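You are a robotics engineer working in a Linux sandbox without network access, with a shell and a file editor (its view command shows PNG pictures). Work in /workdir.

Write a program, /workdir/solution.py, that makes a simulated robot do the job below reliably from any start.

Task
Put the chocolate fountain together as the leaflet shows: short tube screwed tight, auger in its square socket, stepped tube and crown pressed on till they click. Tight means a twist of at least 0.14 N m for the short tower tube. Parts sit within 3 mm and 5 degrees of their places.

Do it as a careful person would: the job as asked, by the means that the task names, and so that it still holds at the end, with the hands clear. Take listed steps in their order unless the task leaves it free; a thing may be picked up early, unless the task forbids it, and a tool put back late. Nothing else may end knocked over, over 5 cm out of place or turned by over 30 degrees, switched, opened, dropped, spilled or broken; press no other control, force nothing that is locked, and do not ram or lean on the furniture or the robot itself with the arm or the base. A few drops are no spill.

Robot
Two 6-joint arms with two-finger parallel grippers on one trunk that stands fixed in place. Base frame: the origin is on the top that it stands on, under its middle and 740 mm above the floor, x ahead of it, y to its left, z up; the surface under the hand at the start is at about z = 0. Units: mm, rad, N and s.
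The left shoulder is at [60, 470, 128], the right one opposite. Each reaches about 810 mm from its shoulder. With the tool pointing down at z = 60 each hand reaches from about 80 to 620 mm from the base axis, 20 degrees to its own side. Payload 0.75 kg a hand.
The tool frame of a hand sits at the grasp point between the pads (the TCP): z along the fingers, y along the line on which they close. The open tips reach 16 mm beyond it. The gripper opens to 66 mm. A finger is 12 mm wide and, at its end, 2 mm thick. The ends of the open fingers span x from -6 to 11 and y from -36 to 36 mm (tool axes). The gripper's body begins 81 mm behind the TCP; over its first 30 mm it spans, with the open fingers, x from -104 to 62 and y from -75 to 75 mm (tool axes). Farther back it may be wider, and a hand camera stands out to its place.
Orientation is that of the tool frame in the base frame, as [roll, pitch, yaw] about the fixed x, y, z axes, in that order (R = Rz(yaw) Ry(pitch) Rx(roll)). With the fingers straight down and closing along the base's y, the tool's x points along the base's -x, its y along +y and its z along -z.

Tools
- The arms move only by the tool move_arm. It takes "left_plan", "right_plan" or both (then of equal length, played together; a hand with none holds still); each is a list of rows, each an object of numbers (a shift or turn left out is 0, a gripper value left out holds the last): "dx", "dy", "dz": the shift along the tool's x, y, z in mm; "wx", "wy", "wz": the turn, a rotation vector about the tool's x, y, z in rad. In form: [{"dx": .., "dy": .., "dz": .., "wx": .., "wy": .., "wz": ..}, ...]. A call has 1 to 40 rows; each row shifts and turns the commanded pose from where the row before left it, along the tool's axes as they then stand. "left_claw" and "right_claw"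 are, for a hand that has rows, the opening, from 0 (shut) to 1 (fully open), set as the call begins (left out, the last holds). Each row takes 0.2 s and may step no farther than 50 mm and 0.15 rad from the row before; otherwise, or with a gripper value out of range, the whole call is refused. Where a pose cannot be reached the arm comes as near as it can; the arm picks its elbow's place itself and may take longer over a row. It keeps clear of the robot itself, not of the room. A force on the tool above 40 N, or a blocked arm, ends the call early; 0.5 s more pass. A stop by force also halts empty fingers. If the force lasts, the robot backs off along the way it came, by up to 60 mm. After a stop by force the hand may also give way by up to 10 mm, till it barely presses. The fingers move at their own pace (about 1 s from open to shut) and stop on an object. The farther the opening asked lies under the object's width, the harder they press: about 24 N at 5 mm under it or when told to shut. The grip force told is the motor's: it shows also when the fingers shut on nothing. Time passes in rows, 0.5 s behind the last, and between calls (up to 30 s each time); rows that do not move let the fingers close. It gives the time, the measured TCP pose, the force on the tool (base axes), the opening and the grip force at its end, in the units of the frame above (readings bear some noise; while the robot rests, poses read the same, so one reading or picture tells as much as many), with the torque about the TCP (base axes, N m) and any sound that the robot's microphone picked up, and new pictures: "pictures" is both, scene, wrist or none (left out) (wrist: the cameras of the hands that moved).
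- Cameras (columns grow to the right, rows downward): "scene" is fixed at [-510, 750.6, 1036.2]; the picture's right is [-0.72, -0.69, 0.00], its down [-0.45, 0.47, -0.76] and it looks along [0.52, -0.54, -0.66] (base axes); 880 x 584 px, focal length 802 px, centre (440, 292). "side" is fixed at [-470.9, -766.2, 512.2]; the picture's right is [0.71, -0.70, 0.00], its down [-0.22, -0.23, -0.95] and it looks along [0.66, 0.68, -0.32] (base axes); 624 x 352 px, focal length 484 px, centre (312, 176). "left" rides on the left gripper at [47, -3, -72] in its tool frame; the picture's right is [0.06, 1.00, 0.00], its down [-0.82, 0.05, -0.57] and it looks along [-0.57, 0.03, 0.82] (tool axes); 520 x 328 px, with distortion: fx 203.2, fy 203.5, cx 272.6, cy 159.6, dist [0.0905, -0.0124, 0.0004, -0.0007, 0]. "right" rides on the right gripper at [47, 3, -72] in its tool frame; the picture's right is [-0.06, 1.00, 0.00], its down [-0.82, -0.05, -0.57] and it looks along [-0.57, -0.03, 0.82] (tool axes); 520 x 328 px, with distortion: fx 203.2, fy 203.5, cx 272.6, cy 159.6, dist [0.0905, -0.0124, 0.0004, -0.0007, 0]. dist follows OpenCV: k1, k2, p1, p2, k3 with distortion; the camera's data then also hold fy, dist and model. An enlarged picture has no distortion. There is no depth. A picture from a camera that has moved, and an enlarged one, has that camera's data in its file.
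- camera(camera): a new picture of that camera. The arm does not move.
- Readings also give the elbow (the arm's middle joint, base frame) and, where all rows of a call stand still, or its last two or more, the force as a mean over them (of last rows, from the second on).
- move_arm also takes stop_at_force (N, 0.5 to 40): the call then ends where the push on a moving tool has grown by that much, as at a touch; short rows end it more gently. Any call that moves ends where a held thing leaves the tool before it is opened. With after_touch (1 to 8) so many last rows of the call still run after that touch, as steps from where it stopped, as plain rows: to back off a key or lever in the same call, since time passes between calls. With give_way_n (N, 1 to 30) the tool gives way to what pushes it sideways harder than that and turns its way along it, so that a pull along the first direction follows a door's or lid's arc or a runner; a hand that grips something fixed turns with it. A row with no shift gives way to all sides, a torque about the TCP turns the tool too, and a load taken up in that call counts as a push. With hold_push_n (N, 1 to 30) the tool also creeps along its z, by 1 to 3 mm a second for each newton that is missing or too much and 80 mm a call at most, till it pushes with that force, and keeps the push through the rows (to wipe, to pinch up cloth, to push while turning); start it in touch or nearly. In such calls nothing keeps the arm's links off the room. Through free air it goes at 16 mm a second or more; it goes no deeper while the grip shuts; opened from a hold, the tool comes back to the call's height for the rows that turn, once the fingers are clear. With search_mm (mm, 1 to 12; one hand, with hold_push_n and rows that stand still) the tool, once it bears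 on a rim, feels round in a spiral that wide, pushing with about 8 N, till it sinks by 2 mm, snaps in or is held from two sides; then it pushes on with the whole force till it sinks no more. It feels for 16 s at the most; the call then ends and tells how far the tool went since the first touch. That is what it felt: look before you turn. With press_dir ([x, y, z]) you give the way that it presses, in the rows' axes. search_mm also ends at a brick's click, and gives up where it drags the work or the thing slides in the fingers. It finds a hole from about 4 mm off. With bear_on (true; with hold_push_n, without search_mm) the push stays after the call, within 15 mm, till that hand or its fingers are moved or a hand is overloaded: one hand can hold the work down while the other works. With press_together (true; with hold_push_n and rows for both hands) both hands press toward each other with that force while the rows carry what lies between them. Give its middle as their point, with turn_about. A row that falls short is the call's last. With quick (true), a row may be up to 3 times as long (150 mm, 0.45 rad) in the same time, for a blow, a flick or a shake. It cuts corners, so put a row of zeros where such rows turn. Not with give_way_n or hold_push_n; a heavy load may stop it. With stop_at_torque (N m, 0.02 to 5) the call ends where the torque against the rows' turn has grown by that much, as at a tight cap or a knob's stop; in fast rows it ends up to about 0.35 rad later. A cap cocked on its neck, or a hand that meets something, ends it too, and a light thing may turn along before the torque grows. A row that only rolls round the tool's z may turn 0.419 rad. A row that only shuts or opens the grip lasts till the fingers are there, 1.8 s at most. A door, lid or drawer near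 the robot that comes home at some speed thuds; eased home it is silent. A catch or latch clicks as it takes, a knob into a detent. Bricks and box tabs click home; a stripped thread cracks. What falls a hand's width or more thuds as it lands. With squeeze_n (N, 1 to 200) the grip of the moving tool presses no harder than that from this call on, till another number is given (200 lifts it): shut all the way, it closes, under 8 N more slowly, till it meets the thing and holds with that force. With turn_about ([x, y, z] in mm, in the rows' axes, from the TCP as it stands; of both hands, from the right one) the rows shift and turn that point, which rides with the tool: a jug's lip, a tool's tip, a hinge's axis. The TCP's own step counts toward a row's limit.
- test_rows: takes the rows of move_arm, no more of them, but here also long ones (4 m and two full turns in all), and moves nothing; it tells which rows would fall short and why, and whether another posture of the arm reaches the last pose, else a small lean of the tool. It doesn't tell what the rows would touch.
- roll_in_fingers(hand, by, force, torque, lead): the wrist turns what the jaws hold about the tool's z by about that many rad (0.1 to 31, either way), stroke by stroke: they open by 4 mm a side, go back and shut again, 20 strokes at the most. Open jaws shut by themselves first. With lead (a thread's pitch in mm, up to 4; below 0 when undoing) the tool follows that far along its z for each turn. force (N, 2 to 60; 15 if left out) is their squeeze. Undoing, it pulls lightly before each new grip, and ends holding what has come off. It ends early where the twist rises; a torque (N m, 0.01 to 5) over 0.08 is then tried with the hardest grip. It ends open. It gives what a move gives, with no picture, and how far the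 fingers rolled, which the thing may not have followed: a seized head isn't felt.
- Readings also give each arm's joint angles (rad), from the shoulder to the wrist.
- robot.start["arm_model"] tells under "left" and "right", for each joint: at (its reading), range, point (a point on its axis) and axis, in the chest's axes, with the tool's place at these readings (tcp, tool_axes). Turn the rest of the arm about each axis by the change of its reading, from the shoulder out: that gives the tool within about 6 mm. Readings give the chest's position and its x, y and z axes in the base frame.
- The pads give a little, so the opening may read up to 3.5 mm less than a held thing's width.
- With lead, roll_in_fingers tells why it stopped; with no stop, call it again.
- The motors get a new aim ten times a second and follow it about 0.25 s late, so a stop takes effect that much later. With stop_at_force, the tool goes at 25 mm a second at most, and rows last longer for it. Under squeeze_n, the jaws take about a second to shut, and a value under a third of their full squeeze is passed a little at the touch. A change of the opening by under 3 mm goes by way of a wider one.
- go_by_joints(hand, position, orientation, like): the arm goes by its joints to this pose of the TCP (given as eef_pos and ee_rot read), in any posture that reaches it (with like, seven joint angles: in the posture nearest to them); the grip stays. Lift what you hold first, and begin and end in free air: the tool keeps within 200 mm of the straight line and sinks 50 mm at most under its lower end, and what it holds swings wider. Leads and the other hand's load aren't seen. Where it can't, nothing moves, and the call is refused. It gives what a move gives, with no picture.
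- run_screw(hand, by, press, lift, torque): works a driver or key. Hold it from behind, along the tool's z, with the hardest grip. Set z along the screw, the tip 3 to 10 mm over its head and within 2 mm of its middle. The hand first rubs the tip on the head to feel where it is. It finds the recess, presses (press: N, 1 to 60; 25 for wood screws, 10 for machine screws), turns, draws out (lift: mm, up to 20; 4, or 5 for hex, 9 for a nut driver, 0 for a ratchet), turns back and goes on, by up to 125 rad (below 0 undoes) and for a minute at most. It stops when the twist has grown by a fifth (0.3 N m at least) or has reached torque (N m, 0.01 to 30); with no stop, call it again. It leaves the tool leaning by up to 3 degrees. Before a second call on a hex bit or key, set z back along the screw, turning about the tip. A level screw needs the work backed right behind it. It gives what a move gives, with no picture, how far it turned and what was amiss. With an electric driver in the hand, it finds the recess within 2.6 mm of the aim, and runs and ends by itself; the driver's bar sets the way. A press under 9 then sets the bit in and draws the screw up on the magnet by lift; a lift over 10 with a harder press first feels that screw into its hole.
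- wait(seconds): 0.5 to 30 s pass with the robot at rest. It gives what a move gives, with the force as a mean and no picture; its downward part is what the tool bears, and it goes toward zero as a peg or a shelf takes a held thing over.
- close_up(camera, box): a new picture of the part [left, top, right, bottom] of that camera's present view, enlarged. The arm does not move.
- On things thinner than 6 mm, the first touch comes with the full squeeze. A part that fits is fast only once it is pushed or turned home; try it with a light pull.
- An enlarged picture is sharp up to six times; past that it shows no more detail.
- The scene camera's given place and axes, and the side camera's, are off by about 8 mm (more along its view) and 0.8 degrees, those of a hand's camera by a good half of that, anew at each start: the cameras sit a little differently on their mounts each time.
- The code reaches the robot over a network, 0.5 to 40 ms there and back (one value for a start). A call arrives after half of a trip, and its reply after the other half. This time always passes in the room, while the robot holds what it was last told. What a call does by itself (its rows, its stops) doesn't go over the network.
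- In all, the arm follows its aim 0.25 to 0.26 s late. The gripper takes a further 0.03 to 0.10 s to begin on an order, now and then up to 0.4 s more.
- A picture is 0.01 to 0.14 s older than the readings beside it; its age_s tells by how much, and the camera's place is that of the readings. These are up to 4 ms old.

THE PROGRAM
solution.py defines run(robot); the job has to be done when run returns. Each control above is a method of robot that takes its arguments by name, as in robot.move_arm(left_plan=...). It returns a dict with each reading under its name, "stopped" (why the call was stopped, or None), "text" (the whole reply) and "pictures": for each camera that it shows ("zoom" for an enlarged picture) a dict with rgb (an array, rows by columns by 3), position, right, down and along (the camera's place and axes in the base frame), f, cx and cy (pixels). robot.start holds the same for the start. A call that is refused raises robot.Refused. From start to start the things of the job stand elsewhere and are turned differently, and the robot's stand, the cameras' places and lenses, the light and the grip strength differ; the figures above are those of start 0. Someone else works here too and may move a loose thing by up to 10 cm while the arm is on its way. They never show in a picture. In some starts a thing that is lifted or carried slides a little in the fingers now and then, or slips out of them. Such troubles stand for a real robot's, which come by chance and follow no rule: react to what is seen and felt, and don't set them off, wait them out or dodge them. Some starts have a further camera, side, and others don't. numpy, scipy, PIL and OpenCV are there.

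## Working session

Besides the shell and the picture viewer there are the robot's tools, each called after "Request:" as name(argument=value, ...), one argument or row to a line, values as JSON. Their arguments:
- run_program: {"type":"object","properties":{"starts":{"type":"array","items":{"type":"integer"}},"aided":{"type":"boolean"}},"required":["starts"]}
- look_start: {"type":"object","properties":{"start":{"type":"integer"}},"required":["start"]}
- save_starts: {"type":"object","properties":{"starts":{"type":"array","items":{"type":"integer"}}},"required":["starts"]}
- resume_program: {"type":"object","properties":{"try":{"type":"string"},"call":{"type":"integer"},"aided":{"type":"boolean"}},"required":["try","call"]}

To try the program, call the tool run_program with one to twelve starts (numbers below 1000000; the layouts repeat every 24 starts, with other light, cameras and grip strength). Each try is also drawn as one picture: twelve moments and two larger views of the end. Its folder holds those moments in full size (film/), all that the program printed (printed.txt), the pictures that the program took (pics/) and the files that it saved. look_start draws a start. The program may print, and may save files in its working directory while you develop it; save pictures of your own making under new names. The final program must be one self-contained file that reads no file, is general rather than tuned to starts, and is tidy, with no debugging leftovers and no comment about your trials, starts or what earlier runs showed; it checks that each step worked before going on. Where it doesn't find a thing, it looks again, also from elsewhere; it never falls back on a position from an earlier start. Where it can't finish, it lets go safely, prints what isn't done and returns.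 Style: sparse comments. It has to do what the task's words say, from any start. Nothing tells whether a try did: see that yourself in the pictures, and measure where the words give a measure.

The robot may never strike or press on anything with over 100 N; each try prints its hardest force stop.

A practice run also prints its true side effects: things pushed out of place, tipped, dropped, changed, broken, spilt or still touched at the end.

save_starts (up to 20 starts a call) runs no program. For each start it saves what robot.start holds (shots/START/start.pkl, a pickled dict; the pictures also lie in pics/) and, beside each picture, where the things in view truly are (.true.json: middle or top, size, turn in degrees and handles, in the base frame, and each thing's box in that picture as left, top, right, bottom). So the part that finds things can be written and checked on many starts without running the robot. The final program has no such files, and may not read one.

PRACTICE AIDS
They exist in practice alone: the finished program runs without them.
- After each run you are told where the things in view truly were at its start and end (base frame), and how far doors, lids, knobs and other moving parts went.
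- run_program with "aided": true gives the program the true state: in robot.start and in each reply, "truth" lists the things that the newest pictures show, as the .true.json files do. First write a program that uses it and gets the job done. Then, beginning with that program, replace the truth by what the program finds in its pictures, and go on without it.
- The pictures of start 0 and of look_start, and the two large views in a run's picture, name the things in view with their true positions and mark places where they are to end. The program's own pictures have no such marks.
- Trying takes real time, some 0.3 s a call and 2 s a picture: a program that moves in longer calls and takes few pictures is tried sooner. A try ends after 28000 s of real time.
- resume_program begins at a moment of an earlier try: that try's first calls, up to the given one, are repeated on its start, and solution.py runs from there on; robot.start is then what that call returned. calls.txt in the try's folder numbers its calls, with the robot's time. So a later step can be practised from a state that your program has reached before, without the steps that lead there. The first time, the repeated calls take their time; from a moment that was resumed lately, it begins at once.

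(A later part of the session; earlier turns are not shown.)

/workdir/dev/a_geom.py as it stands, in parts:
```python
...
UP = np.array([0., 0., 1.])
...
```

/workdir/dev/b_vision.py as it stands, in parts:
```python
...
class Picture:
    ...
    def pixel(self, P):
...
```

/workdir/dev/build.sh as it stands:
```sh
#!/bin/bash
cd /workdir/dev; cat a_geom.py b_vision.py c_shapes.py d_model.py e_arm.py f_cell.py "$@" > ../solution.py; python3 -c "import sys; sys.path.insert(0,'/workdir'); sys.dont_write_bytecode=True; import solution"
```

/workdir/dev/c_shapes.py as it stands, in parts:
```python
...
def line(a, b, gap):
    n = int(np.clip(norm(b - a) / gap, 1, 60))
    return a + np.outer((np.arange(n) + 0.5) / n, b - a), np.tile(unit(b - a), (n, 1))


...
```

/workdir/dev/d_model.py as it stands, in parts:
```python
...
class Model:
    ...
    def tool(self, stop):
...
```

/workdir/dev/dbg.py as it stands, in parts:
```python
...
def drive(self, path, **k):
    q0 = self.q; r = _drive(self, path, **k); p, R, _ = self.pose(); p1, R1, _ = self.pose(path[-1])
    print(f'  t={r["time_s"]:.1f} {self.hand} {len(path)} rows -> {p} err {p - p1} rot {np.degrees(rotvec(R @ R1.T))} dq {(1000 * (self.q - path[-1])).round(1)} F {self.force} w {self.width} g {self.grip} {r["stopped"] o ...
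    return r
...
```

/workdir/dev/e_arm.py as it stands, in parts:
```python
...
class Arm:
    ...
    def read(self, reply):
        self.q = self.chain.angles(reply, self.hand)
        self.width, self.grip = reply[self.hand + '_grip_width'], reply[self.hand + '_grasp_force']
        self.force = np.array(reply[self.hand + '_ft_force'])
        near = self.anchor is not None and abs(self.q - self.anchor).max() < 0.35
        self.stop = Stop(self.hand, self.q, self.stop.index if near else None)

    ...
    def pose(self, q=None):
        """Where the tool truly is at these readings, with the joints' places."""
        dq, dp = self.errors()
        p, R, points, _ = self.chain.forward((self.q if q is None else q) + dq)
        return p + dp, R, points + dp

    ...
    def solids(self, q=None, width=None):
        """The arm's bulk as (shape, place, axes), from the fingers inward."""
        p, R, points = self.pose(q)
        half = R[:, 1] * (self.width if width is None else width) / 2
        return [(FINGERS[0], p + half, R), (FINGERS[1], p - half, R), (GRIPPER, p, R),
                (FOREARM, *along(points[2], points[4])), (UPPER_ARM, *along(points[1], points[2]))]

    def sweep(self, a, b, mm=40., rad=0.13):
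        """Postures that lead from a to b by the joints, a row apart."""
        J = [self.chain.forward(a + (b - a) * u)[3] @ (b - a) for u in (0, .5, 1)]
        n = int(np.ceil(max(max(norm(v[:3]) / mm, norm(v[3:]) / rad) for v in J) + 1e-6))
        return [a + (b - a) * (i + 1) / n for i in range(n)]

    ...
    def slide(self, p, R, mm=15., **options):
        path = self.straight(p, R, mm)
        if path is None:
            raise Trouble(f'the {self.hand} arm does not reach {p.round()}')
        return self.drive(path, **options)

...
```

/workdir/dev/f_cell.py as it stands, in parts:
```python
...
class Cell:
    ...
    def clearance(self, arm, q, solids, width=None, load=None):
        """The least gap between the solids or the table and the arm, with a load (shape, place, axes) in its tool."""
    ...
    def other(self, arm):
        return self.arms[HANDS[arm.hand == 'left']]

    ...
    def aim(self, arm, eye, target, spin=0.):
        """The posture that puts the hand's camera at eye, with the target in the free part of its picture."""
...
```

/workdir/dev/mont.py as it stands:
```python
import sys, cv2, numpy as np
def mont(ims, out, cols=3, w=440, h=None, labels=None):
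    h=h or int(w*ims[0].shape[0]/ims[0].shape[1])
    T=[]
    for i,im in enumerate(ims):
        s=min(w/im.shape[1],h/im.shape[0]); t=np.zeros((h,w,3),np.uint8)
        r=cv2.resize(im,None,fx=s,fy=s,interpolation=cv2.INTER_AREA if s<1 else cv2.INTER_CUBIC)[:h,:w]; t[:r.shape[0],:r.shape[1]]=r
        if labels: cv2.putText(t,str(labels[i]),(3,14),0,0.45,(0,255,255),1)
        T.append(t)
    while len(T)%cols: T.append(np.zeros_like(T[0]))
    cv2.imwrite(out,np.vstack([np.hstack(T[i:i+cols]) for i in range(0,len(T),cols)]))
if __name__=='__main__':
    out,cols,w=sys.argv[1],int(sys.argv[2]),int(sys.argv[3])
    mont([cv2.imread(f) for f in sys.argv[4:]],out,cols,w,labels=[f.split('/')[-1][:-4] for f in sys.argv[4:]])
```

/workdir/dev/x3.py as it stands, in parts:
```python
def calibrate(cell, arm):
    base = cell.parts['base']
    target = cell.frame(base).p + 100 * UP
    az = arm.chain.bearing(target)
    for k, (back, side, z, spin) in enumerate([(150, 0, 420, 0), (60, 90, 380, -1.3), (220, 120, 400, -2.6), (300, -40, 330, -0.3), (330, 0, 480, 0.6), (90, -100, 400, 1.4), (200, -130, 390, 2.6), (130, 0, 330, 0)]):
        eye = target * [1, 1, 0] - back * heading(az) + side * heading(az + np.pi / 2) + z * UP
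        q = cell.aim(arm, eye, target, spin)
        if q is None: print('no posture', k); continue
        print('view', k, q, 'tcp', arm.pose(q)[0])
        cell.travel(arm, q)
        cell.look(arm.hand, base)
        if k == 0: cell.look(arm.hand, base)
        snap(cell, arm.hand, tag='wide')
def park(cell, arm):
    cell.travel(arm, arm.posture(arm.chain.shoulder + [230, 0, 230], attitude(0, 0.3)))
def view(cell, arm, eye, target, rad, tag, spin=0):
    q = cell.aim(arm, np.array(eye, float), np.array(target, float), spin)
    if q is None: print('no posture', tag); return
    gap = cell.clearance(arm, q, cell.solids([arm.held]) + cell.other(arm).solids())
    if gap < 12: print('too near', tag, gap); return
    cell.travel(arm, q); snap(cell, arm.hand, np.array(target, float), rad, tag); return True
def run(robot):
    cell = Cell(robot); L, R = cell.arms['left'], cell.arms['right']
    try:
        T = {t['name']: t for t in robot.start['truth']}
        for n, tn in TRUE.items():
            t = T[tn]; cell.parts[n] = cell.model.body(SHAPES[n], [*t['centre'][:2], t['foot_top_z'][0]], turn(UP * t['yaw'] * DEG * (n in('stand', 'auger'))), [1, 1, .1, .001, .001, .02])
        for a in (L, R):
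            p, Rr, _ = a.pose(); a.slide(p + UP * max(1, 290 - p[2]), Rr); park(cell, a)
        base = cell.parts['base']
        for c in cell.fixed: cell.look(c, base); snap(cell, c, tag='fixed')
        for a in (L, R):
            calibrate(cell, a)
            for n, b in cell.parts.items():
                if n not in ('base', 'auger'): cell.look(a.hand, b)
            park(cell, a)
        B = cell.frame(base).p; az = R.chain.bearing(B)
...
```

```bash
cd /workdir/dev; python3 - <<'E'
s=open('x3.py').read()
s=s.replace("p, Rr, _ = a.pose(); a.slide(p + UP * max(1, 290 - p[2]), Rr); park(cell, a)","a.drive(a.sweep(a.q, a.q + [0, -.25, 0, 0, 0, 0])); park(cell, a)")
open('x3.py','w').write(s)
E
./build.sh dbg.py x3.py; cd /tmp/f; time python3 /workdir/dev/fake.py 2>&1 | cut -c1-110 | tail -90
```

```text
  t=0.0 left 4 rows -> [265.74  67.73 368.88] err [-0.51  0.99  4.01] rot [-0.38 -0.2  -0.  ] dq [  0.    0.3 
  t=0.0 left 14 rows -> [288.89 470.31 359.81] err [-0.92  0.18  1.61] rot [ 0.74 -0.4  -0.05] dq [ 13.2  -4.9
  t=0.0 right 3 rows -> [ 252.81 -326.06  416.89] err [-1.49 -1.12  2.56] rot [ 0.26 -0.34 -0.  ] dq [ 0.  -5.
  t=0.0 right 5 rows -> [ 289.54 -469.42  358.41] err [-0.65  0.45  0.21] rot [-0.43 -0.1   0.16] dq [10.1 -2.
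no posture 0
view 1 [0.67 0.63 0.57 0.81 1.99 1.29] tcp [351.82  72.92 297.73]
  t=0.0 left 12 rows -> [350.52  68.1  298.69] err [-1.31 -4.82  0.96] rot [-0.63  0.82 -0.13] dq [  4.2  20.1
view 2 [ 0.4  -0.44  2.02  1.01  1.06  2.11] tcp [299.42 207.65 326.92]
  t=0.0 left 13 rows -> [300.69 211.66 329.46] err [1.27 4.01 2.53] rot [-0.23 -0.2   0.85] dq [-13.3 -10.2   
view 3 [ 1.29 -0.48  1.9  -0.14  1.24  0.31] tcp [171.14 186.74 291.43]
  t=0.0 left 25 rows -> [170.12 187.13 296.25] err [-1.03  0.39  4.82] rot [-0.58 -0.5  -1.27] dq [ -1.2  -9.2
view 4 [ 1.32 -0.32  1.25 -0.26  1.91 -0.37] tcp [173.   232.78 425.56]
  t=0.0 left 6 rows -> [174.94 228.66 421.  ] err [ 1.94 -4.12 -4.56] rot [0.82 0.36 0.08] dq [-5.8 14.5  2.5 
view 5 [ 1.58  0.48  0.76 -0.82  1.93 -1.3 ] tcp [190.8   18.19 319.21]
  t=0.0 left 10 rows -> [190.17  18.55 317.36] err [-0.63  0.36 -1.85] rot [ 0.07  0.17 -0.04] dq [ 0.5 -4.5 1
view 6 [ 1.81 -0.33  1.97 -1.06  1.13 -2.09] tcp [133.35 103.3  316.68]
  t=0.0 left 12 rows -> [132.72 105.33 318.8 ] err [-0.63  2.03  2.13] rot [-0.32 -0.06 -0.41] dq [  2.8 -11.7
view 7 [ 1.09  0.28  1.08  0.02  1.68 -0.02] tcp [265.89  67.53 264.61]
  t=0.0 left 26 rows -> [269.7   67.59 261.99] err [ 3.81  0.06 -2.62] rot [-0.07  0.3   1.31] dq [-9.1  5.6  
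  t=0.0 left 15 rows -> [288.78 472.38 361.74] err [-1.03  2.26  3.54] rot [ 0.67 -0.56  0.15] dq [  0.7  -4.3
no posture 0
view 1 [ 1.52  0.75  0.33 -0.83  2.11 -1.39] tcp [211.97   0.55 297.01]
  t=0.0 right 22 rows -> [212.88   1.46 295.23] err [ 0.92  0.9  -1.78] rot [-0.06  0.64  0.2 ] dq [ -4.7  12.
view 2 [ 1.83 -0.4   2.01 -1.06  1.13 -2.06] tcp [ 131.45 -120.58  325.63]
  t=0.0 right 13 rows -> [ 130.7  -122.16  328.38] err [-0.75 -1.58  2.75] rot [ 0.25 -0.05  0.36] dq [ 3.3 -9
view 3 [ 0.87 -0.47  1.9   0.2   1.25 -0.39] tcp [ 225.74 -213.43  290.57]
  t=0.0 right 24 rows -> [ 225.99 -214.52  295.45] err [ 0.25 -1.09  4.88] rot [ 0.74 -0.25 -1.29] dq [  1.3 -
view 4 [ 0.84 -0.34  1.28  0.32  1.89  0.32] tcp [ 186.98 -239.67  424.12]
  t=0.0 right 6 rows -> [ 189.3  -235.85  419.65] err [ 2.32  3.82 -4.47] rot [-0.75  0.49  0.08] dq [ 5.7 14.
view 5 [0.6  0.42 0.88 0.82 1.85 1.25] tcp [ 348.2  -100.01  317.66]
  t=0.0 right 11 rows -> [349.18 -99.74 316.01] err [ 0.98  0.27 -1.65] rot [ 0.03 -0.18 -0.29] dq [-0.5 -2.7 
view 6 [ 0.42 -0.36  1.98  1.01  1.06  2.14] tcp [ 312.33 -194.21  316.33]
  t=0.0 right 12 rows -> [ 310.41 -197.41  318.77] err [-1.92 -3.2   2.44] rot [ 0.02 -0.04 -0.08] dq [ -8.2 -
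view 7 [ 1.09  0.27  1.09  0.02  1.68 -0.02] tcp [266.74 -67.41 263.46]
  t=0.0 right 27 rows -> [264.53 -64.31 260.67] err [-2.21  3.1  -2.79] rot [-0.24 -0.23  1.3 ] dq [  9.3   6.
  t=0.0 right 15 rows -> [ 284.73 -473.98  359.86] err [-5.46 -4.11  1.66] rot [-0.43 -0.06 -1.19] dq [ -8.9 -
no posture boss
  t=0.0 right 17 rows -> [280.8  -22.17 167.47] err [-5.43  7.04  1.53] rot [0.96 0.33 1.21] dq [ 10.5   5.2 -
  t=0.0 right 5 rows -> [241.92 -40.94 161.  ] err [-0.73 -3.56  3.13] rot [ 0.08 -0.11 -0.27] dq [  1.2 -13.7
  t=0.0 right 8 rows -> [ 250.85 -105.56  145.38] err [ 2.74 -1.92 -5.58] rot [-0.89  0.29 -0.45] dq [ -6.6  1
  t=0.0 right 9 rows -> [ 310.75 -138.42  159.2 ] err [2.87 1.92 4.43] rot [ 0.59 -0.54 -0.08] dq [ -0.9  -0.6
no posture auger
  t=0.0 right 13 rows -> [ 242.11 -340.06  111.38] err [-1.01 -2.53 -1.33] rot [-0.86  0.1   0.17] dq [ -4.6  
no posture auger
  t=0.0 right 9 rows -> [ 216.04 -275.61  228.85] err [-1.06  2.2   5.41] rot [ 1.   -1.2  -0.02] dq [  5.8 -1
  t=0.0 right 12 rows -> [ 292.34 -471.92  361.25] err [ 2.15 -2.05  3.05] rot [-0.69 -0.15 -0.6 ] dq [  5.   
  t=0.0 left 15 rows -> [274.2   55.03 260.62] err [-5.8  -4.97  0.62] rot [-0.62  0.52 -1.44] dq [ 10.4   4.2
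  t=0.0 right 18 rows -> [ 296.76 -110.02  299.58] err [-5.36  4.1  -7.84] rot [0.25 1.73 0.61] dq [ 12.5   9.
  t=0.0 right 24 rows -> [195.66 -89.59 288.41] err [-3.24 -2.92  5.06] rot [ 0.52 -0.04  0.71] dq [  1.6 -20.
  t=0.0 right 21 rows -> [ 287.45 -469.36  365.29] err [-2.74  0.52  7.09] rot [-0.5  -1.34 -0.47] dq [ 16.3 -
  t=0.0 left 12 rows -> [283.43  66.05 263.02] err [3.43 6.05 3.02] rot [ 0.19 -0.47  0.66] dq [ -8.9 -15.   1
  t=0.0 right 18 rows -> [ 303.37 -112.24  298.15] err [ 1.37  1.88 -9.26] rot [-0.02  1.37 -0.22] dq [  0.4  
  t=0.0 right 24 rows -> [195.59 -89.58 288.42] err [-3.26 -2.93  5.06] rot [ 0.52 -0.04  0.71] dq [  1.7 -20.
  t=0.0 right 21 rows -> [ 287.45 -469.36  365.29] err [-2.74  0.52  7.09] rot [-0.5  -1.34 -0.47] dq [ 16.3 -
  t=0.0 left 19 rows -> [280.16  60.24 259.59] err [ 0.16  0.24 -0.41] rot [-0.18  0.55  0.85] dq [  5.6  -2.1
  t=0.0 right 17 rows -> [ 302.08 -111.9   293.61] err [ 1.19  1.92 -9.21] rot [-0.    1.37 -0.2 ] dq [  0.3  
  t=0.0 right 20 rows -> [192.41 -86.35 283.4 ] err [-2.98 -2.92  5.51] rot [ 0.61 -0.11  0.59] dq [  1.3 -20.
  t=0.0 right 20 rows -> [ 287.97 -469.03  365.45] err [-2.22  0.84  7.25] rot [-0.62 -1.26 -0.37] dq [ 20.1 -
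66 66.0 0.2
45 66.0 0.2
20 66.0 0.2
0 66.0 0.2
left dq [0. 0. 0. 0. 0. 0.] dp [0. 0. 0.] cam [ 47.56  -2.36 -70.44] [0. 0. 0.]
right dq [0. 0. 0. 0. 0. 0.] dp [0. 0. 0.] cam [ 47.84   3.06 -71.68] [0. 0. 0.]
cpu 6.598734583
real	0m6.539s
user	0m6.086s
sys	0m0.660s
```

```bash
cd /workdir/dev; python3 - <<'E'
s=open('x3.py').read()
s=s.replace("(150, 0, 420, 0)","(230, 0, 420, 0)")
s=s.replace('''    q = cell.aim(arm, np.array(eye, float), np.array(target, float), spin)
    if q is None: print('no posture', tag); return
    gap = cell.clearance(arm, q, cell.solids([arm.held]) + cell.other(arm).solids())
    if gap < 12: print('too near', tag, gap); return
''','''    for spin in (0, .7, -.7, 1.4, -1.4, 2.1, -2.1, 2.8, -2.8):
        q = cell.aim(arm, np.array(eye, float), np.array(target, float), spin)
        if q is not None and cell.clearance(arm, q, cell.solids([arm.held]) + cell.other(arm).solids()) > 15: break
    else: print('no posture', tag); return
''')
open('x3.py','w').write(s)
E
./build.sh dbg.py x3.py; cd /tmp/f; time python3 /workdir/dev/fake.py 2>&1 | cut -c1-110 | grep -v rows
```

```text
view 0 [ 1.08 -0.05  1.18  0.02  1.8  -0.02] tcp [223.46 150.54 360.89]
view 1 [0.67 0.63 0.57 0.81 1.99 1.29] tcp [351.82  72.92 297.73]
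view 2 [ 0.4  -0.44  2.02  1.01  1.06  2.11] tcp [299.42 207.65 326.92]
view 3 [ 1.29 -0.48  1.9  -0.14  1.24  0.31] tcp [171.14 186.74 291.43]
view 4 [ 1.32 -0.32  1.25 -0.26  1.91 -0.37] tcp [173.   232.78 425.56]
view 5 [ 1.58  0.48  0.76 -0.82  1.93 -1.3 ] tcp [190.8   18.19 319.21]
view 6 [ 1.81 -0.33  1.97 -1.06  1.13 -2.09] tcp [133.35 103.3  316.68]
view 7 [ 1.09  0.28  1.08  0.02  1.68 -0.02] tcp [265.89  67.53 264.61]
view 0 [ 1.08 -0.05  1.19  0.02  1.79 -0.02] tcp [ 224.4  -150.33  359.81]
view 1 [ 1.52  0.75  0.33 -0.83  2.11 -1.39] tcp [211.97   0.55 297.01]
view 2 [ 1.83 -0.4   2.01 -1.06  1.13 -2.06] tcp [ 131.45 -120.58  325.63]
view 3 [ 0.87 -0.47  1.9   0.2   1.25 -0.39] tcp [ 225.74 -213.43  290.57]
view 4 [ 0.84 -0.34  1.28  0.32  1.89  0.32] tcp [ 186.98 -239.67  424.12]
view 5 [0.6  0.42 0.88 0.82 1.85 1.25] tcp [ 348.2  -100.01  317.66]
view 6 [ 0.42 -0.36  1.98  1.01  1.06  2.14] tcp [ 312.33 -194.21  316.33]
view 7 [ 1.09  0.27  1.09  0.02  1.68 -0.02] tcp [266.74 -67.41 263.46]
66 66.0 0.2
45 66.0 0.2
20 66.0 0.2
0 66.0 0.2
left dq [0. 0. 0. 0. 0. 0.] dp [0. 0. 0.] cam [ 47.56  -2.36 -70.44] [0. 0. 0.]
right dq [0. 0. 0. 0. 0. 0.] dp [0. 0. 0.] cam [ 47.84   3.06 -71.68] [0. 0. 0.]
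cpu 7.556568698
real	0m7.457s
user	0m6.996s
sys	0m0.667s
```

Request:
run_program(
  starts=[0],
  aided=true,
)

```text
start 0: the program ran to its end; ended at 191 s after 139 calls; force stops 0; side effects: none; picture: runs/005_start0/film.png
truly, at the start (base frame, mm): fountain auger middle [132.0, -268.0, 101.0], turned -108.0 degrees; large fountain tier middle [355.0, 213.0, 21.0], turned 3.0 degrees; middle fountain tier middle [275.0, -200.0, 19.0], turned -163.0 degrees; small fountain tier middle [431.0, -436.0, 17.0], turned 7.0 degrees; short tower tube middle [445.0, -221.0, 38.0], turned 94.0 degrees; stepped tower tube middle [112.0, -58.0, 56.0], turned -27.0 degrees; fountain crown middle [95.0, 254.0, 16.0], turned 42.0 degrees; fountain base middle [300.0, 0.0, 52.0], turned -90.0 degrees; fountain leaflet middle [562.0, 207.0, 133.0], turned -92.0 degrees; auger stand middle [132.0, -268.0, 11.0], turned -108.0 degrees
truly, at the end (base frame, mm): fountain auger middle [132.0, -268.0, 101.0], turned -108.0 degrees; large fountain tier middle [355.0, 213.0, 21.0], turned 3.0 degrees; middle fountain tier middle [275.0, -200.0, 19.0], turned -163.0 degrees; small fountain tier middle [431.0, -436.0, 17.0], turned 7.0 degrees; short tower tube middle [445.0, -221.0, 38.0], turned 94.0 degrees; stepped tower tube middle [112.0, -58.0, 56.0], turned -27.0 degrees; fountain crown middle [95.0, 254.0, 16.0], turned 42.0 degrees; fountain base middle [300.0, 0.0, 52.0], turned -90.0 degrees; fountain leaflet middle [562.0, 207.0, 133.0], turned -92.0 degrees; auger stand middle [132.0, -268.0, 11.0], turned -108.0 degrees
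a turn about the tool's z of": [2.967, -2.967]}
  t=165.1 right 22 rows -> [ 287.52 -471.79  359.03] err [-2.67 -1.92  0.83] rot [ 0.65 -0.18 -0.39] dq [-22.6  -8.7   2.8  15.6   2.8  -9.2] F [-1.5  2.  -6.9] w 66.0 g 0.0 
    > move_arm {} left joints allow a turn about the tool's z of: [1.571, -4.538] {"left joints allow a turn about the tool's z of": [1.571, -4.538]}
  t=169.7 left 19 rows -> [282.78  62.77 260.56] err [2.78 2.77 0.56] rot [-0.15  0.13  1.14] dq [ -2.2  -6.5   5.8   2.9 -15.3   6.5] F [ 6.9 -6.5 -0.5] w 66.0 g 0.0 
    > move_arm {} right joints allow a turn about the tool's z of: [4.014, -1.92] {"right joints allow a turn about the tool's z of": [4.014, -1.92]}
  t=173.9 right 17 rows -> [ 302.4  -122.39  300.46] err [ 3.2   0.12 -5.28] rot [-1.01  0.22 -0.42] dq [ -0.5   9.5  -2.5 -14.   -5.5   8.8] F [1.5 0.3 4.9] w 66.0 g 0.1 
    > move_arm {} right joints allow a turn about the tool's z of: [2.094, -4.014] {"right joints allow a turn about the tool's z of": [2.094, -4.014]}
  t=178.5 right 19 rows -> [185.32 -91.37 278.86] err [-3.45 -1.36  1.19] rot [0.5  0.3  0.76] dq [  1.3 -11.5   8.1  14.  -13.5 -10.9] F [1.3 7.6 4.1] w 66.0 g 0.0 
    > move_arm {} right joints allow a turn about the tool's z of: [2.967, -2.967] {"right joints allow a turn about the tool's z of": [2.967, -2.967]}
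  t=183.4 right 20 rows -> [ 288.11 -470.62  358.86] err [-2.07 -0.74  0.66] rot [ 0.56 -0.34 -0.37] dq [-13.6  -9.    4.4  11.6  -1.3  -2.2] F [-0.1  1.5 -5.5] w 66.0 g 0.0 
    > move_arm {'left_claw': 1.0} left joints allow a turn about the tool's z of: [1.571, -4.538] {"left joints allow a turn about the tool's z of": [1.571, -4.538]}
66 66.0 0.1
    > move_arm {'left_claw': 0.6818181818181818} left joints allow a turn about the tool's z of: [1.571, -4.538] {"left joints allow a turn about the tool's z of": [1.571, -4.538]}
45 45.0 0.0
    > move_arm {'left_claw': 0.30303030303030304} left joints allow a turn about the tool's z of: [1.571, -4.538] {"left joints allow a turn about the tool's z of": [1.571, -4.538]}
20 20.0 0.0
    > move_arm {'left_claw': 0.0} left joints allow a turn about the tool's z of: [1.571, -4.538] {"left joints allow a turn about the tool's z of": [1.571, -4.538]}
0 0.0 18.7
left dq [-0.23 -0.23  0.    1.48  0.42 -4.19] dp [ 3.62  2.09 -0.2 ] cam [ 50.19  -0.66 -75.18] [ 0.54 -0.12  0.09]
right dq [-0.42  0.19 -0.11  1.33  2.06  0.45] dp [ 6.91 -1.4   1.32] cam [ 44.83  -0.02 -63.48] [ 0.17 -0.12  0.05]
cpu 19.227137816
```

```bash
cd /workdir/runs/005_start0; grep -v '>' printed.txt | cut -c1-190 | head -110; ls . snaps fits
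```

```text
  look 0 scene base d=1514 f=3254 0.5s q=0.75 n=531 moved [ 1.31  5.55 -1.06] 0.30deg left [ 0.    0.   -0.04] chi 0.0
  look 2 side base d=1202 f=2182 0.3s q=0.76 n=494 moved [5.02 2.52 1.86] 0.14deg left [0.   0.01 0.06] chi 0.0
view 0 [ 1.08 -0.05  1.18  0.02  1.8  -0.02] tcp [223.48 150.53 360.89]
  look 4 left base d=475 f=342 0.2s q=0.69 n=362 moved [19.64  0.56  7.34] 1.10deg left [-0.   -0.01  0.06] chi 0.0
  look 5 left base d=482 f=664 0.2s q=0.65 n=600 moved [-0.08 -0.14 -0.02] 0.07deg left [-0.02 -0.05  0.04] chi 0.1
view 1 [0.66 0.65 0.56 0.78 1.98 1.3 ] tcp [350.5   72.34 295.48]
  look 7 left base d=395 f=371 0.2s q=0.74 n=469 moved [ 9.88 -9.71  1.13] 2.53deg left [ 0.02 -0.01 -0.03] chi 0.0
view 2 [ 0.43 -0.43  2.03  0.99  1.04  2.18] tcp [298.73 205.34 325.52]
  look 9 left base d=473 f=614 0.2s q=0.61 n=594 moved [ 0.49 -1.34 -0.21] 0.60deg left [ 0.03 -0.02  0.13] chi 0.5
view 3 [ 1.31 -0.46  1.9  -0.18  1.22  0.41] tcp [172.48 183.94 288.88]
  look 11 left base d=449 f=779 0.3s q=0.67 n=546 moved [-0.4   0.48 -0.14] 0.16deg left [-0.01  0.04 -0.12] chi 0.2
view 4 [ 1.34 -0.32  1.27 -0.3   1.88 -0.27] tcp [173.67 230.28 422.18]
  look 13 left base d=581 f=806 0.2s q=0.63 n=575 moved [-0.13 -0.09  0.16] 0.10deg left [ 0.03 -0.04  0.08] chi 0.4
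view 5 [ 1.59  0.48  0.8  -0.84  1.9  -1.2 ] tcp [192.21  18.32 315.12]
  look 15 left base d=420 f=469 0.2s q=0.70 n=559 moved [-1.5  -0.81  0.33] 0.15deg left [ 0.04 -0.11  0.14] chi 0.9
view 6 [ 1.8  -0.32  1.98 -1.08  1.09 -2.01] tcp [137.41 102.56 312.71]
  look 17 left base d=459 f=625 0.2s q=0.70 n=600 moved [0.06 0.32 0.13] 0.31deg left [-0.06 -0.03  0.06] chi 2.3
view 7 [ 1.11  0.29  1.08 -0.01  1.67  0.07] tcp [266.41  64.49 259.91]
  look 19 left base d=353 f=396 0.2s q=0.70 n=528 moved [ 0.37  0.04 -0.17] 0.08deg left [ 0.04  0.01 -0.11] chi 0.2
  look 21 left large tier d=360 f=1198 0.1s q=0.26 n=51 moved [ 0.1  -0.34 -0.36] 0.03deg REJECTED
  look 22 left middle tier d=456 f=1238 0.2s q=0.53 n=330 moved [0.19 0.39 0.49] 0.24deg left [ 0.08 -0.04 -0.15] chi 1.4
  look 23 left small tier d=669 f=1235 0.2s q=0.57 n=266 moved [-0.57  0.2   0.15] 0.10deg left [ 0.01 -0.05 -0.09] chi 0.3
  look left crown: not in view
  look 24 left short tube d=512 f=1222 0.2s q=0.66 n=441 moved [-0.11  0.09  0.01] 0.12deg left [0.04 0.05 0.04] chi 0.5
  look 25 left stepped tube d=394 f=906 0.2s q=0.70 n=460 moved [-0.6  -0.43 -0.06] 0.09deg left [-0.06 -0.05  0.1 ] chi 0.3
  look left stand: not in view
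view 0 [ 1.08 -0.05  1.19  0.02  1.79 -0.02] tcp [ 224.49 -149.97  359.81]
  look 26 right base d=474 f=338 0.2s q=0.72 n=368 moved [ 2.84 18.71 -1.14] 2.34deg left [-0.01  0.01 -0.05] chi 0.0
  look 27 right base d=468 f=644 0.2s q=0.70 n=600 moved [-0.16 -0.07 -0.31] 0.09deg left [-0.04 -0.02 -0.08] chi 0.2
view 1 [ 1.54  0.76  0.28 -0.86  2.11 -1.43] tcp [209.68   0.9  299.6 ]
  look 29 right base d=393 f=362 0.2s q=0.73 n=476 moved [-4.05  0.74 -2.05] 1.04deg left [-0.   -0.01 -0.03] chi 0.0
view 2 [ 1.87 -0.41  1.99 -1.08  1.13 -2.06] tcp [ 130.37 -122.46  328.61]
  look 31 right base d=476 f=625 0.3s q=0.75 n=597 moved [ 0.18  1.07 -1.19] 0.34deg left [ 0.02  0.03 -0.23] chi 0.2
view 3 [ 0.9  -0.5   1.9   0.17  1.24 -0.38] tcp [ 222.34 -217.06  293.69]
  look 33 right base d=449 f=770 0.3s q=0.66 n=547 moved [-0.37 -1.86 -1.24] 0.16deg left [-0.    0.08 -0.28] chi 0.4
view 4 [ 0.88 -0.34  1.26  0.29  1.88  0.34] tcp [ 182.44 -242.41  430.98]
  look 35 right base d=580 f=796 0.2s q=0.73 n=574 moved [-0.55 -0.06  0.17] 0.07deg left [ 0.01 -0.03  0.07] chi 0.2
view 5 [0.62 0.42 0.85 0.8  1.83 1.27] tcp [ 350.3  -100.2   326.08]
  look 37 right base d=421 f=476 0.2s q=0.74 n=574 moved [1.89 0.84 0.07] 0.32deg left [0.11 0.03 0.13] chi 0.8
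view 6 [ 0.42 -0.37  1.97  0.98  1.05  2.15] tcp [ 316.   -200.16  322.94]
  look 39 right base d=461 f=614 0.2s q=0.65 n=600 moved [0.87 0.96 0.56] 0.05deg left [ 0.02 -0.02  0.18] chi 0.2
view 7 [ 1.11  0.26  1.09  0.    1.66 -0.01] tcp [261.79 -69.96 271.33]
  look 41 right base d=352 f=398 0.2s q=0.73 n=553 moved [ 0.27  0.42 -0.31] 0.07deg left [ 0.02  0.03 -0.23] chi 0.6
  look 43 right large tier d=477 f=1220 0.2s q=0.58 n=395 moved [-0.01  0.34  0.65] 0.22deg left [ 0.   -0.02  0.06] chi 1.6
  look right middle tier: not in view
  look right small tier: not in view
  look right crown: not in view
  look 44 right short tube d=401 f=1270 0.2s q=0.64 n=309 moved [-0.34 -0.33 -0.34] 0.09deg left [-0.19 -0.11  0.14] chi 0.4
  look right stepped tube: not in view
  look right stand: not in view
  look 46 right base d=259 f=270 0.1s q=0.75 n=389 moved [-0.18 -0.46 -0.17] 0.12deg left [ 0.07 -0.01 -0.03] chi 0.2
  look 48 right base d=243 f=313 0.2s q=0.68 n=367 moved [ 0.25 -0.16 -0.18] 0.13deg left [ 0.02  0.01 -0.08] chi 0.5
  look 50 right base d=250 f=347 0.3s q=0.72 n=444 moved [ 0.2  -0.16 -0.49] 0.14deg left [ 0.    0.07 -0.2 ] chi 1.1
  look 52 right base d=265 f=431 0.2s q=0.68 n=458 moved [-0.29  0.28 -0.01] 0.05deg left [-0.01  0.04 -0.07] chi 0.2
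  look 54 right base d=284 f=454 0.2s q=0.67 n=504 moved [-0.01 -0.46  0.08] 0.10deg left [-0.02 -0.07  0.14] chi 0.7
  look 58 right stand d=287 f=728 0.2s q=0.49 n=253 moved [ 0.38 -0.54  3.53] 0.14deg left [ 0.2  -0.01  0.96] chi 7.3
  look 62 right stand d=253 f=623 0.1s q=0.45 n=270 moved [-1.25  0.15  0.74] 0.23deg left [-0.19 -0.04  0.45] chi 4.4
  look 66 right stand d=345 f=777 0.1s q=0.52 n=303 moved [1.15 1.72 2.52] 0.11deg left [ 0.21 -0.3   1.1 ] chi 8.7
  look 70 right stand d=326 f=838 0.1s q=0.47 n=271 moved [-0.36 -0.19  0.57] 0.75deg left [-0.21 -0.    0.5 ] chi 25.0
66 66.0 0.1
45 45.0 0.0
20 20.0 0.0
0 0.0 18.7
left dq [-0.23 -0.23  0.    1.48  0.42 -4.19] dp [ 3.62  2.09 -0.2 ] cam [ 50.19  -0.66 -75.18] [ 0.54 -0.12  0.09]
right dq [-0.42  0.19 -0.11  1.33  2.06  0.45] dp [ 6.91 -1.4   1.32] cam [ 44.83  -0.02 -63.48] [ 0.17 -0.12  0.05]
cpu 19.227137816
.:
calls.txt
film
film.png
fits
pics
printed.txt
record.pkl
snaps
solution.py

fits:
000_scene_base.jpg
002_side_base.jpg
004_left_base.jpg
005_left_base.jpg
007_left_base.jpg
009_left_base.jpg
011_left_base.jpg
013_left_base.jpg
015_left_base.jpg
017_left_base.jpg
019_left_base.jpg
021_left_largetier.jpg
022_left_middletier.jpg
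023_left_smalltier.jpg
024_left_shorttube.jpg
025_left_steppedtube.jpg
026_right_base.jpg
027_right_base.jpg
029_right_base.jpg
031_right_base.jpg
033_right_base.jpg
035_right_base.jpg
037_right_base.jpg
039_right_base.jpg
041_right_base.jpg
043_right_largetier.jpg
044_right_shorttube.jpg
046_right_base.jpg
048_right_base.jpg
050_right_base.jpg
052_right_base.jpg
054_right_base.jpg
058_right_stand.jpg
062_right_stand.jpg
066_right_stand.jpg
070_right_stand.jpg

snaps:
001_fixed.png
003_fixed.png
006_wide.png
008_wide.png
010_wide.png
012_wide.png
014_wide.png
016_wide.png
018_wide.png
020_wide.png
028_wide.png
030_wide.png
032_wide.png
034_wide.png
036_wide.png
038_wide.png
040_wide.png
042_wide.png
045_boss.png
047_boss.png
049_boss.png
051_boss.png
053_boss.png
055_auger.png
056_augerlow.png
057_augertop.png
059_auger.png
060_augerlow.png
061_augertop.png
063_auger.png
064_augerlow.png
065_augertop.png
067_auger.png
068_augerlow.png
069_augertop.png
071_finger.png
072_gripper.png
073_finger.png
074_gripper.png
075_finger.png
076_gripper.png
077_finger.png
078_gripper.png
079_finger.png
080_gripper.png
081_finger.png
082_gripper.png
083_own.png
084_ownz.png
085_own.png
086_ownz.png
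087_own.png
088_ownz.png
089_own.png
090_ownz.png
```

```bash
cd /workdir/runs/005_start0/snaps; python3 /workdir/dev/mont.py /tmp/m.png 2 700 045_boss.png 047_boss.png 049_boss.png 053_boss.png; python3 /workdir/dev/mont.py /tmp/m2.png 3 480 05[5-9]*.png 06[0-6]*.png;  python3 /workdir/dev/mont.py /tmp/m3.png 3 480 07*.png 08[0-2]*.png 083* 086* 090*
```

```text
(no output)
```

View /tmp/m.png

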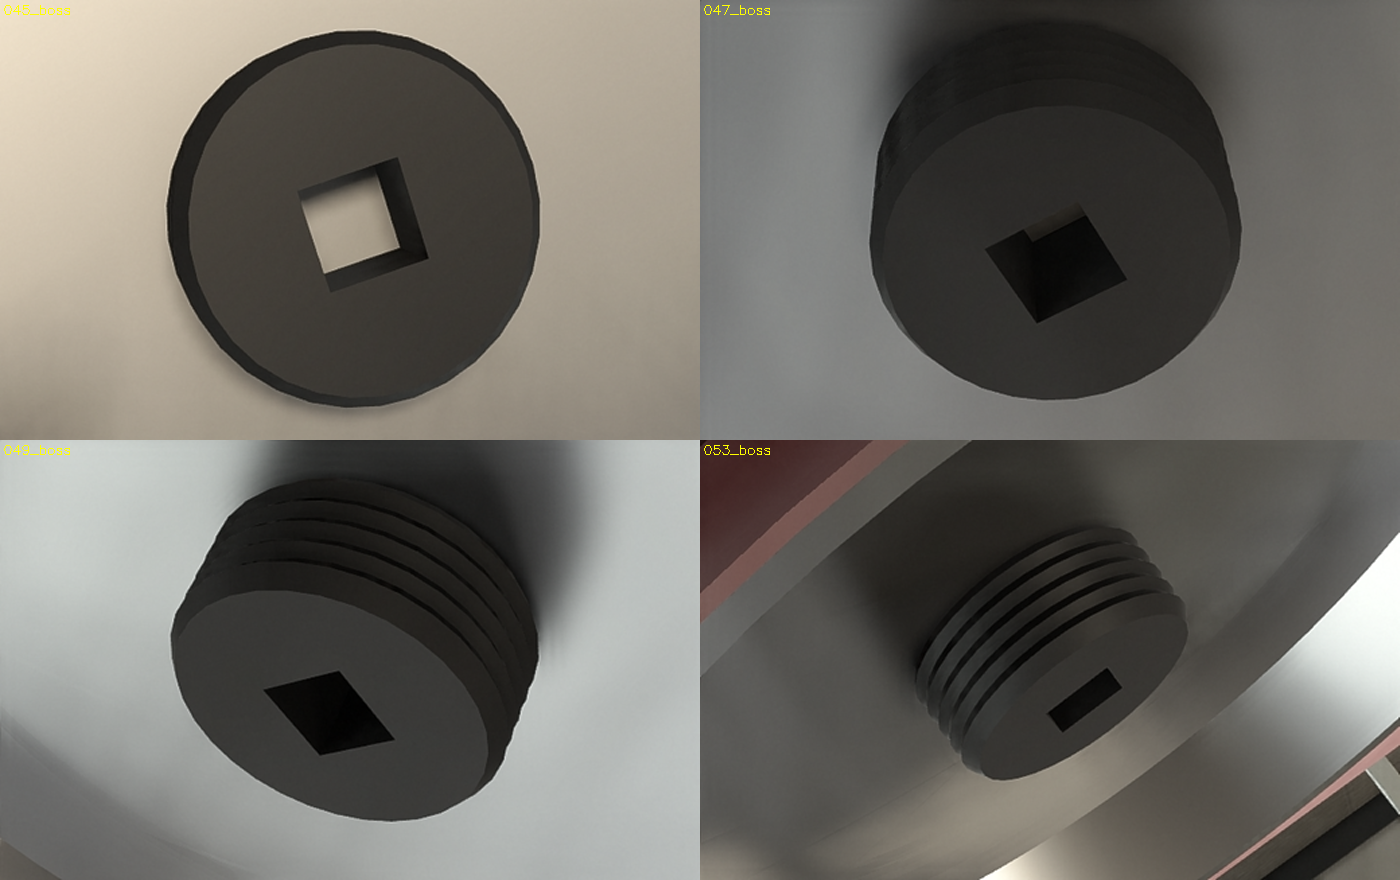

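View /tmp/m2.png

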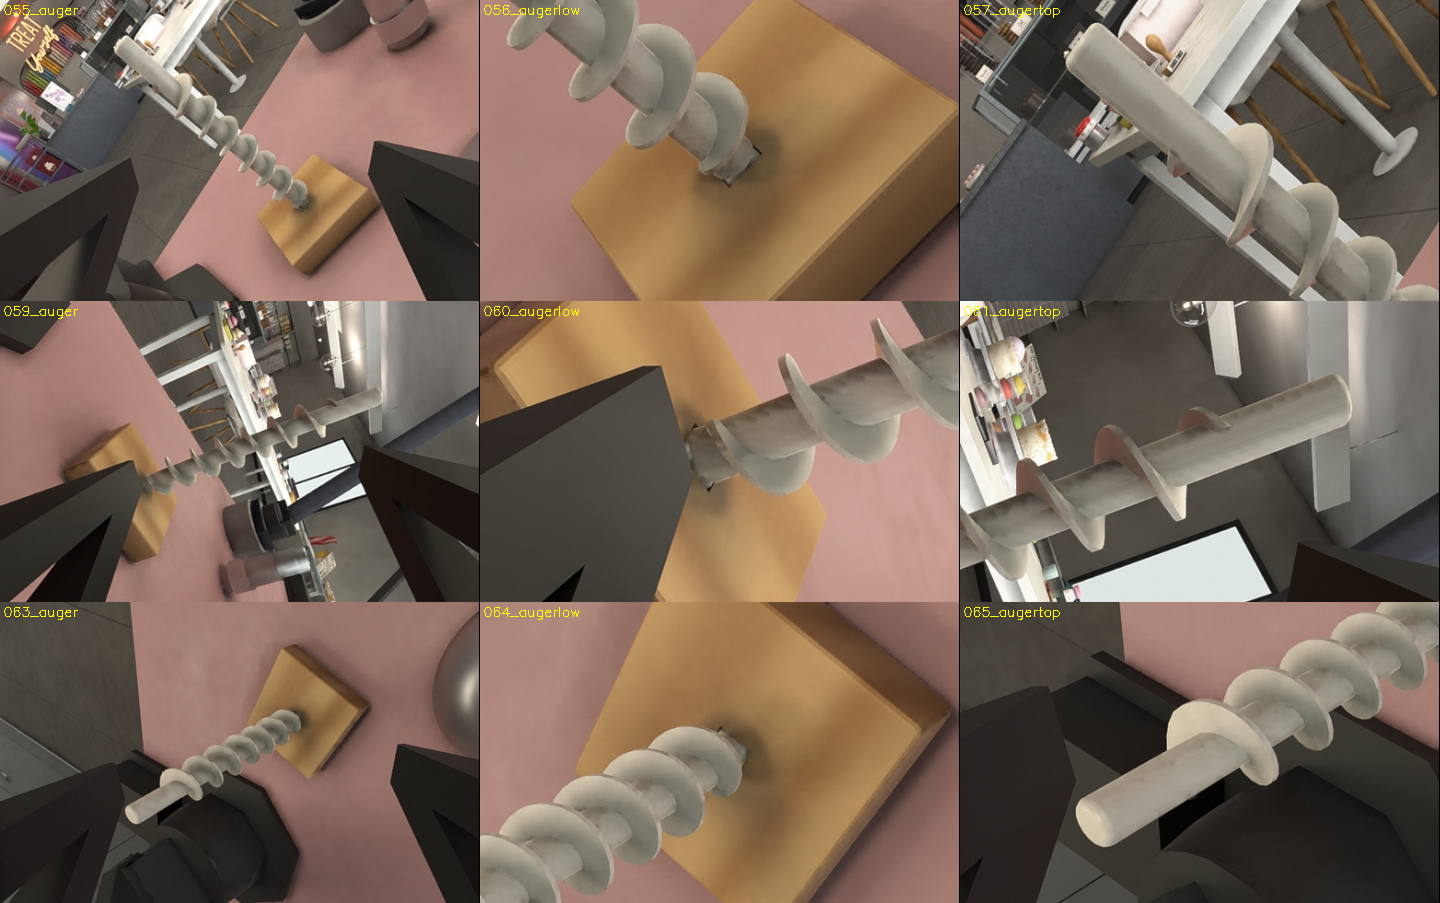

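View /tmp/m3.png

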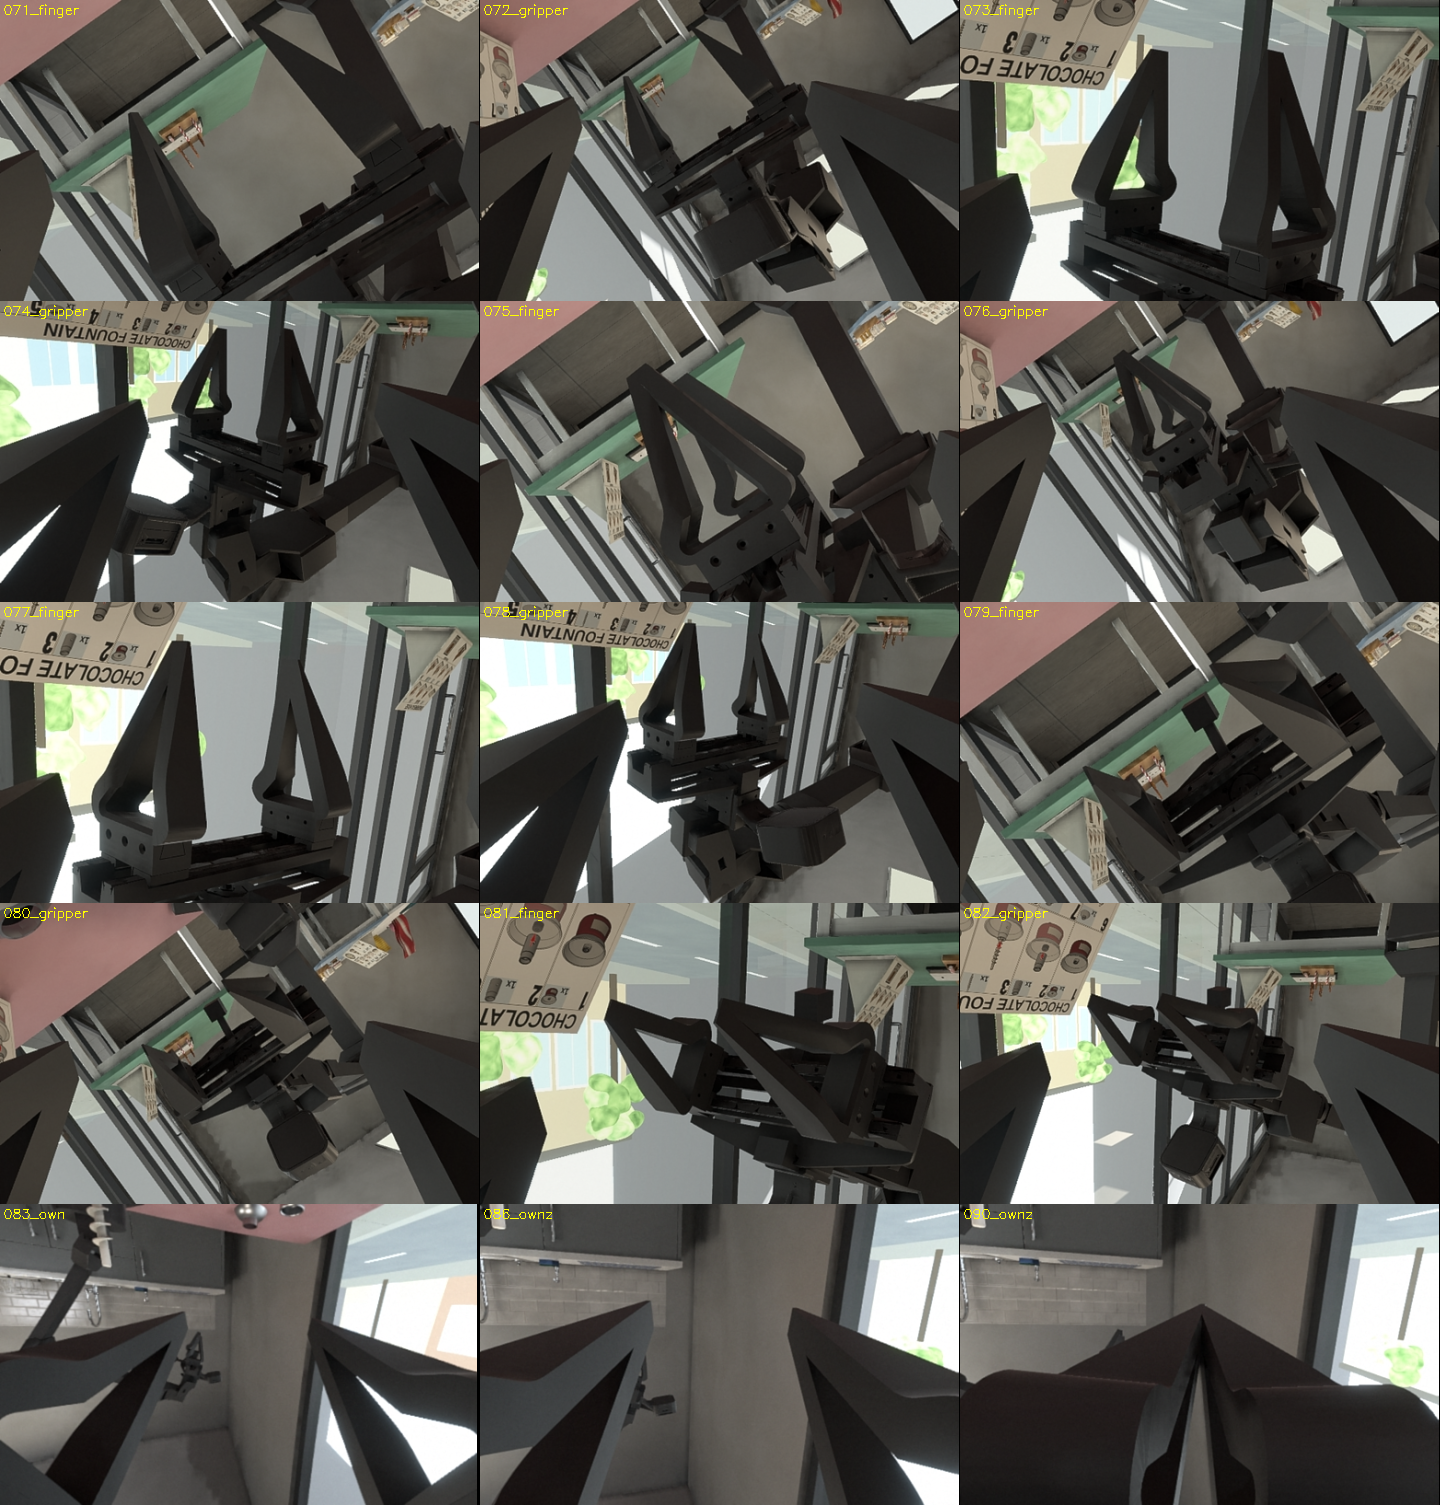

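```bash
cd /workdir/dev; cat > tool.py <<'E'
import sys, pickle
sys.dont_write_bytecode=True
for f in ('a_geom','b_vision','c_shapes','d_model'): exec(open(f'/workdir/dev/{f}.py').read())
sys.path.insert(0,'/workdir/dev'); from mont import mont
np.set_printoptions(precision=2, suppress=True, linewidth=170)
def load(run): return pickle.load(open(f'/workdir/runs/{run}/record.pkl','rb'))
def rel(r,p,R): cp,cR=r['cam']; return cR.T@(p-cp),cR.T@R
def canvas(r,scale=2,gamma=1.): 
    im=cv2.resize(r['data']['rgb'][:,:,::-1],None,fx=scale,fy=scale,interpolation=cv2.INTER_CUBIC)
    return (255*(im/255.)**gamma).astype(np.uint8)
def dots(im,uv,scale=2,col=(0,255,0),size=12):
    for u,v in uv:
        if abs(u)<5000 and abs(v)<5000: cv2.circle(im,(int(round(((u+.5)*scale-.5)*16)),int(round(((v+.5)*scale-.5)*16))),size,col,-1,cv2.LINE_AA,4)
def backproject(r,uv,p,R,axis,value):
    pic=Picture(r['data']); t,Q=rel(r,p,R); d=Q.T@np.r_[(np.array(uv)-pic.c)/pic.f,1]; o=-Q.T@t
    return o+d*(value-o[axis])/d[axis]
def rectify(r,p,R,axis,value,lo,hi,s=6,gamma=.6,step=10):
    pic=Picture(r['data']); t,Q=rel(r,p,R); a,b=[i for i in range(3) if i!=axis]
    U,V=np.meshgrid(np.arange(lo[0],hi[0],1/s),np.arange(hi[1],lo[1],-1/s)); P=np.zeros(U.shape+(3,)); P[...,a]=U;P[...,b]=V;P[...,axis]=value
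    uv=pic.pixel(P@Q.T+t).astype(np.float32); im=cv2.remap(pic.rgb[:,:,::-1],uv[...,0],uv[...,1],cv2.INTER_CUBIC); im=(255*(im/255.)**gamma).astype(np.uint8)
    g=im.copy()
    for u in range(int(np.ceil(lo[0]/step))*step,int(hi[0]),step): x=int(round((u-lo[0])*s)); cv2.line(g,(x,0),(x,im.shape[0]),(0,255,0),1); cv2.putText(im,str(u),(x+2,12),0,.4,(0,255,255),1)
    for v in range(int(np.ceil(lo[1]/step))*step,int(hi[1]),step): y=int(round((hi[1]-v)*s)); cv2.line(g,(0,y),(im.shape[1],y),(0,255,0),1); cv2.putText(im,str(v),(2,y-2),0,.4,(0,255,255),1)
    return cv2.addWeighted(im,.75,g,.25,0)
E
cat > /tmp/t.py <<'E'
exec(open('/workdir/dev/tool.py').read())
D=load('005_start0'); Rr=D['record']; ims=[]
for i in (75,81,73):
    r=Rr[i]; p,R=r['arms']['left'][2]; t,Q=rel(r,p,R); eye=-Q.T@t; print(i,'eye in tool',eye)
    ims.append(rectify(r,p,R,1,33*np.sign(eye[1]),(-45,-100),(45,25),5))
for i in (71,77,79):
    r=Rr[i]; p,R=r['arms']['left'][2]; t,Q=rel(r,p,R); eye=-Q.T@t; print(i,'eye in tool',eye)
cv2.imwrite('/tmp/m.png',np.hstack(ims))
E
python3 /tmp/t.py
```

```text
75 eye in tool [-48.22 256.27 -38.13]
81 eye in tool [ -65.85 -185.54  166.99]
73 eye in tool [-180.46 -170.89   -6.68]
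71 eye in tool [-252.55  -42.72  -41.9 ]
77 eye in tool [-177.42  179.13   -1.35]
79 eye in tool [-127.25  -57.74  227.63]
```

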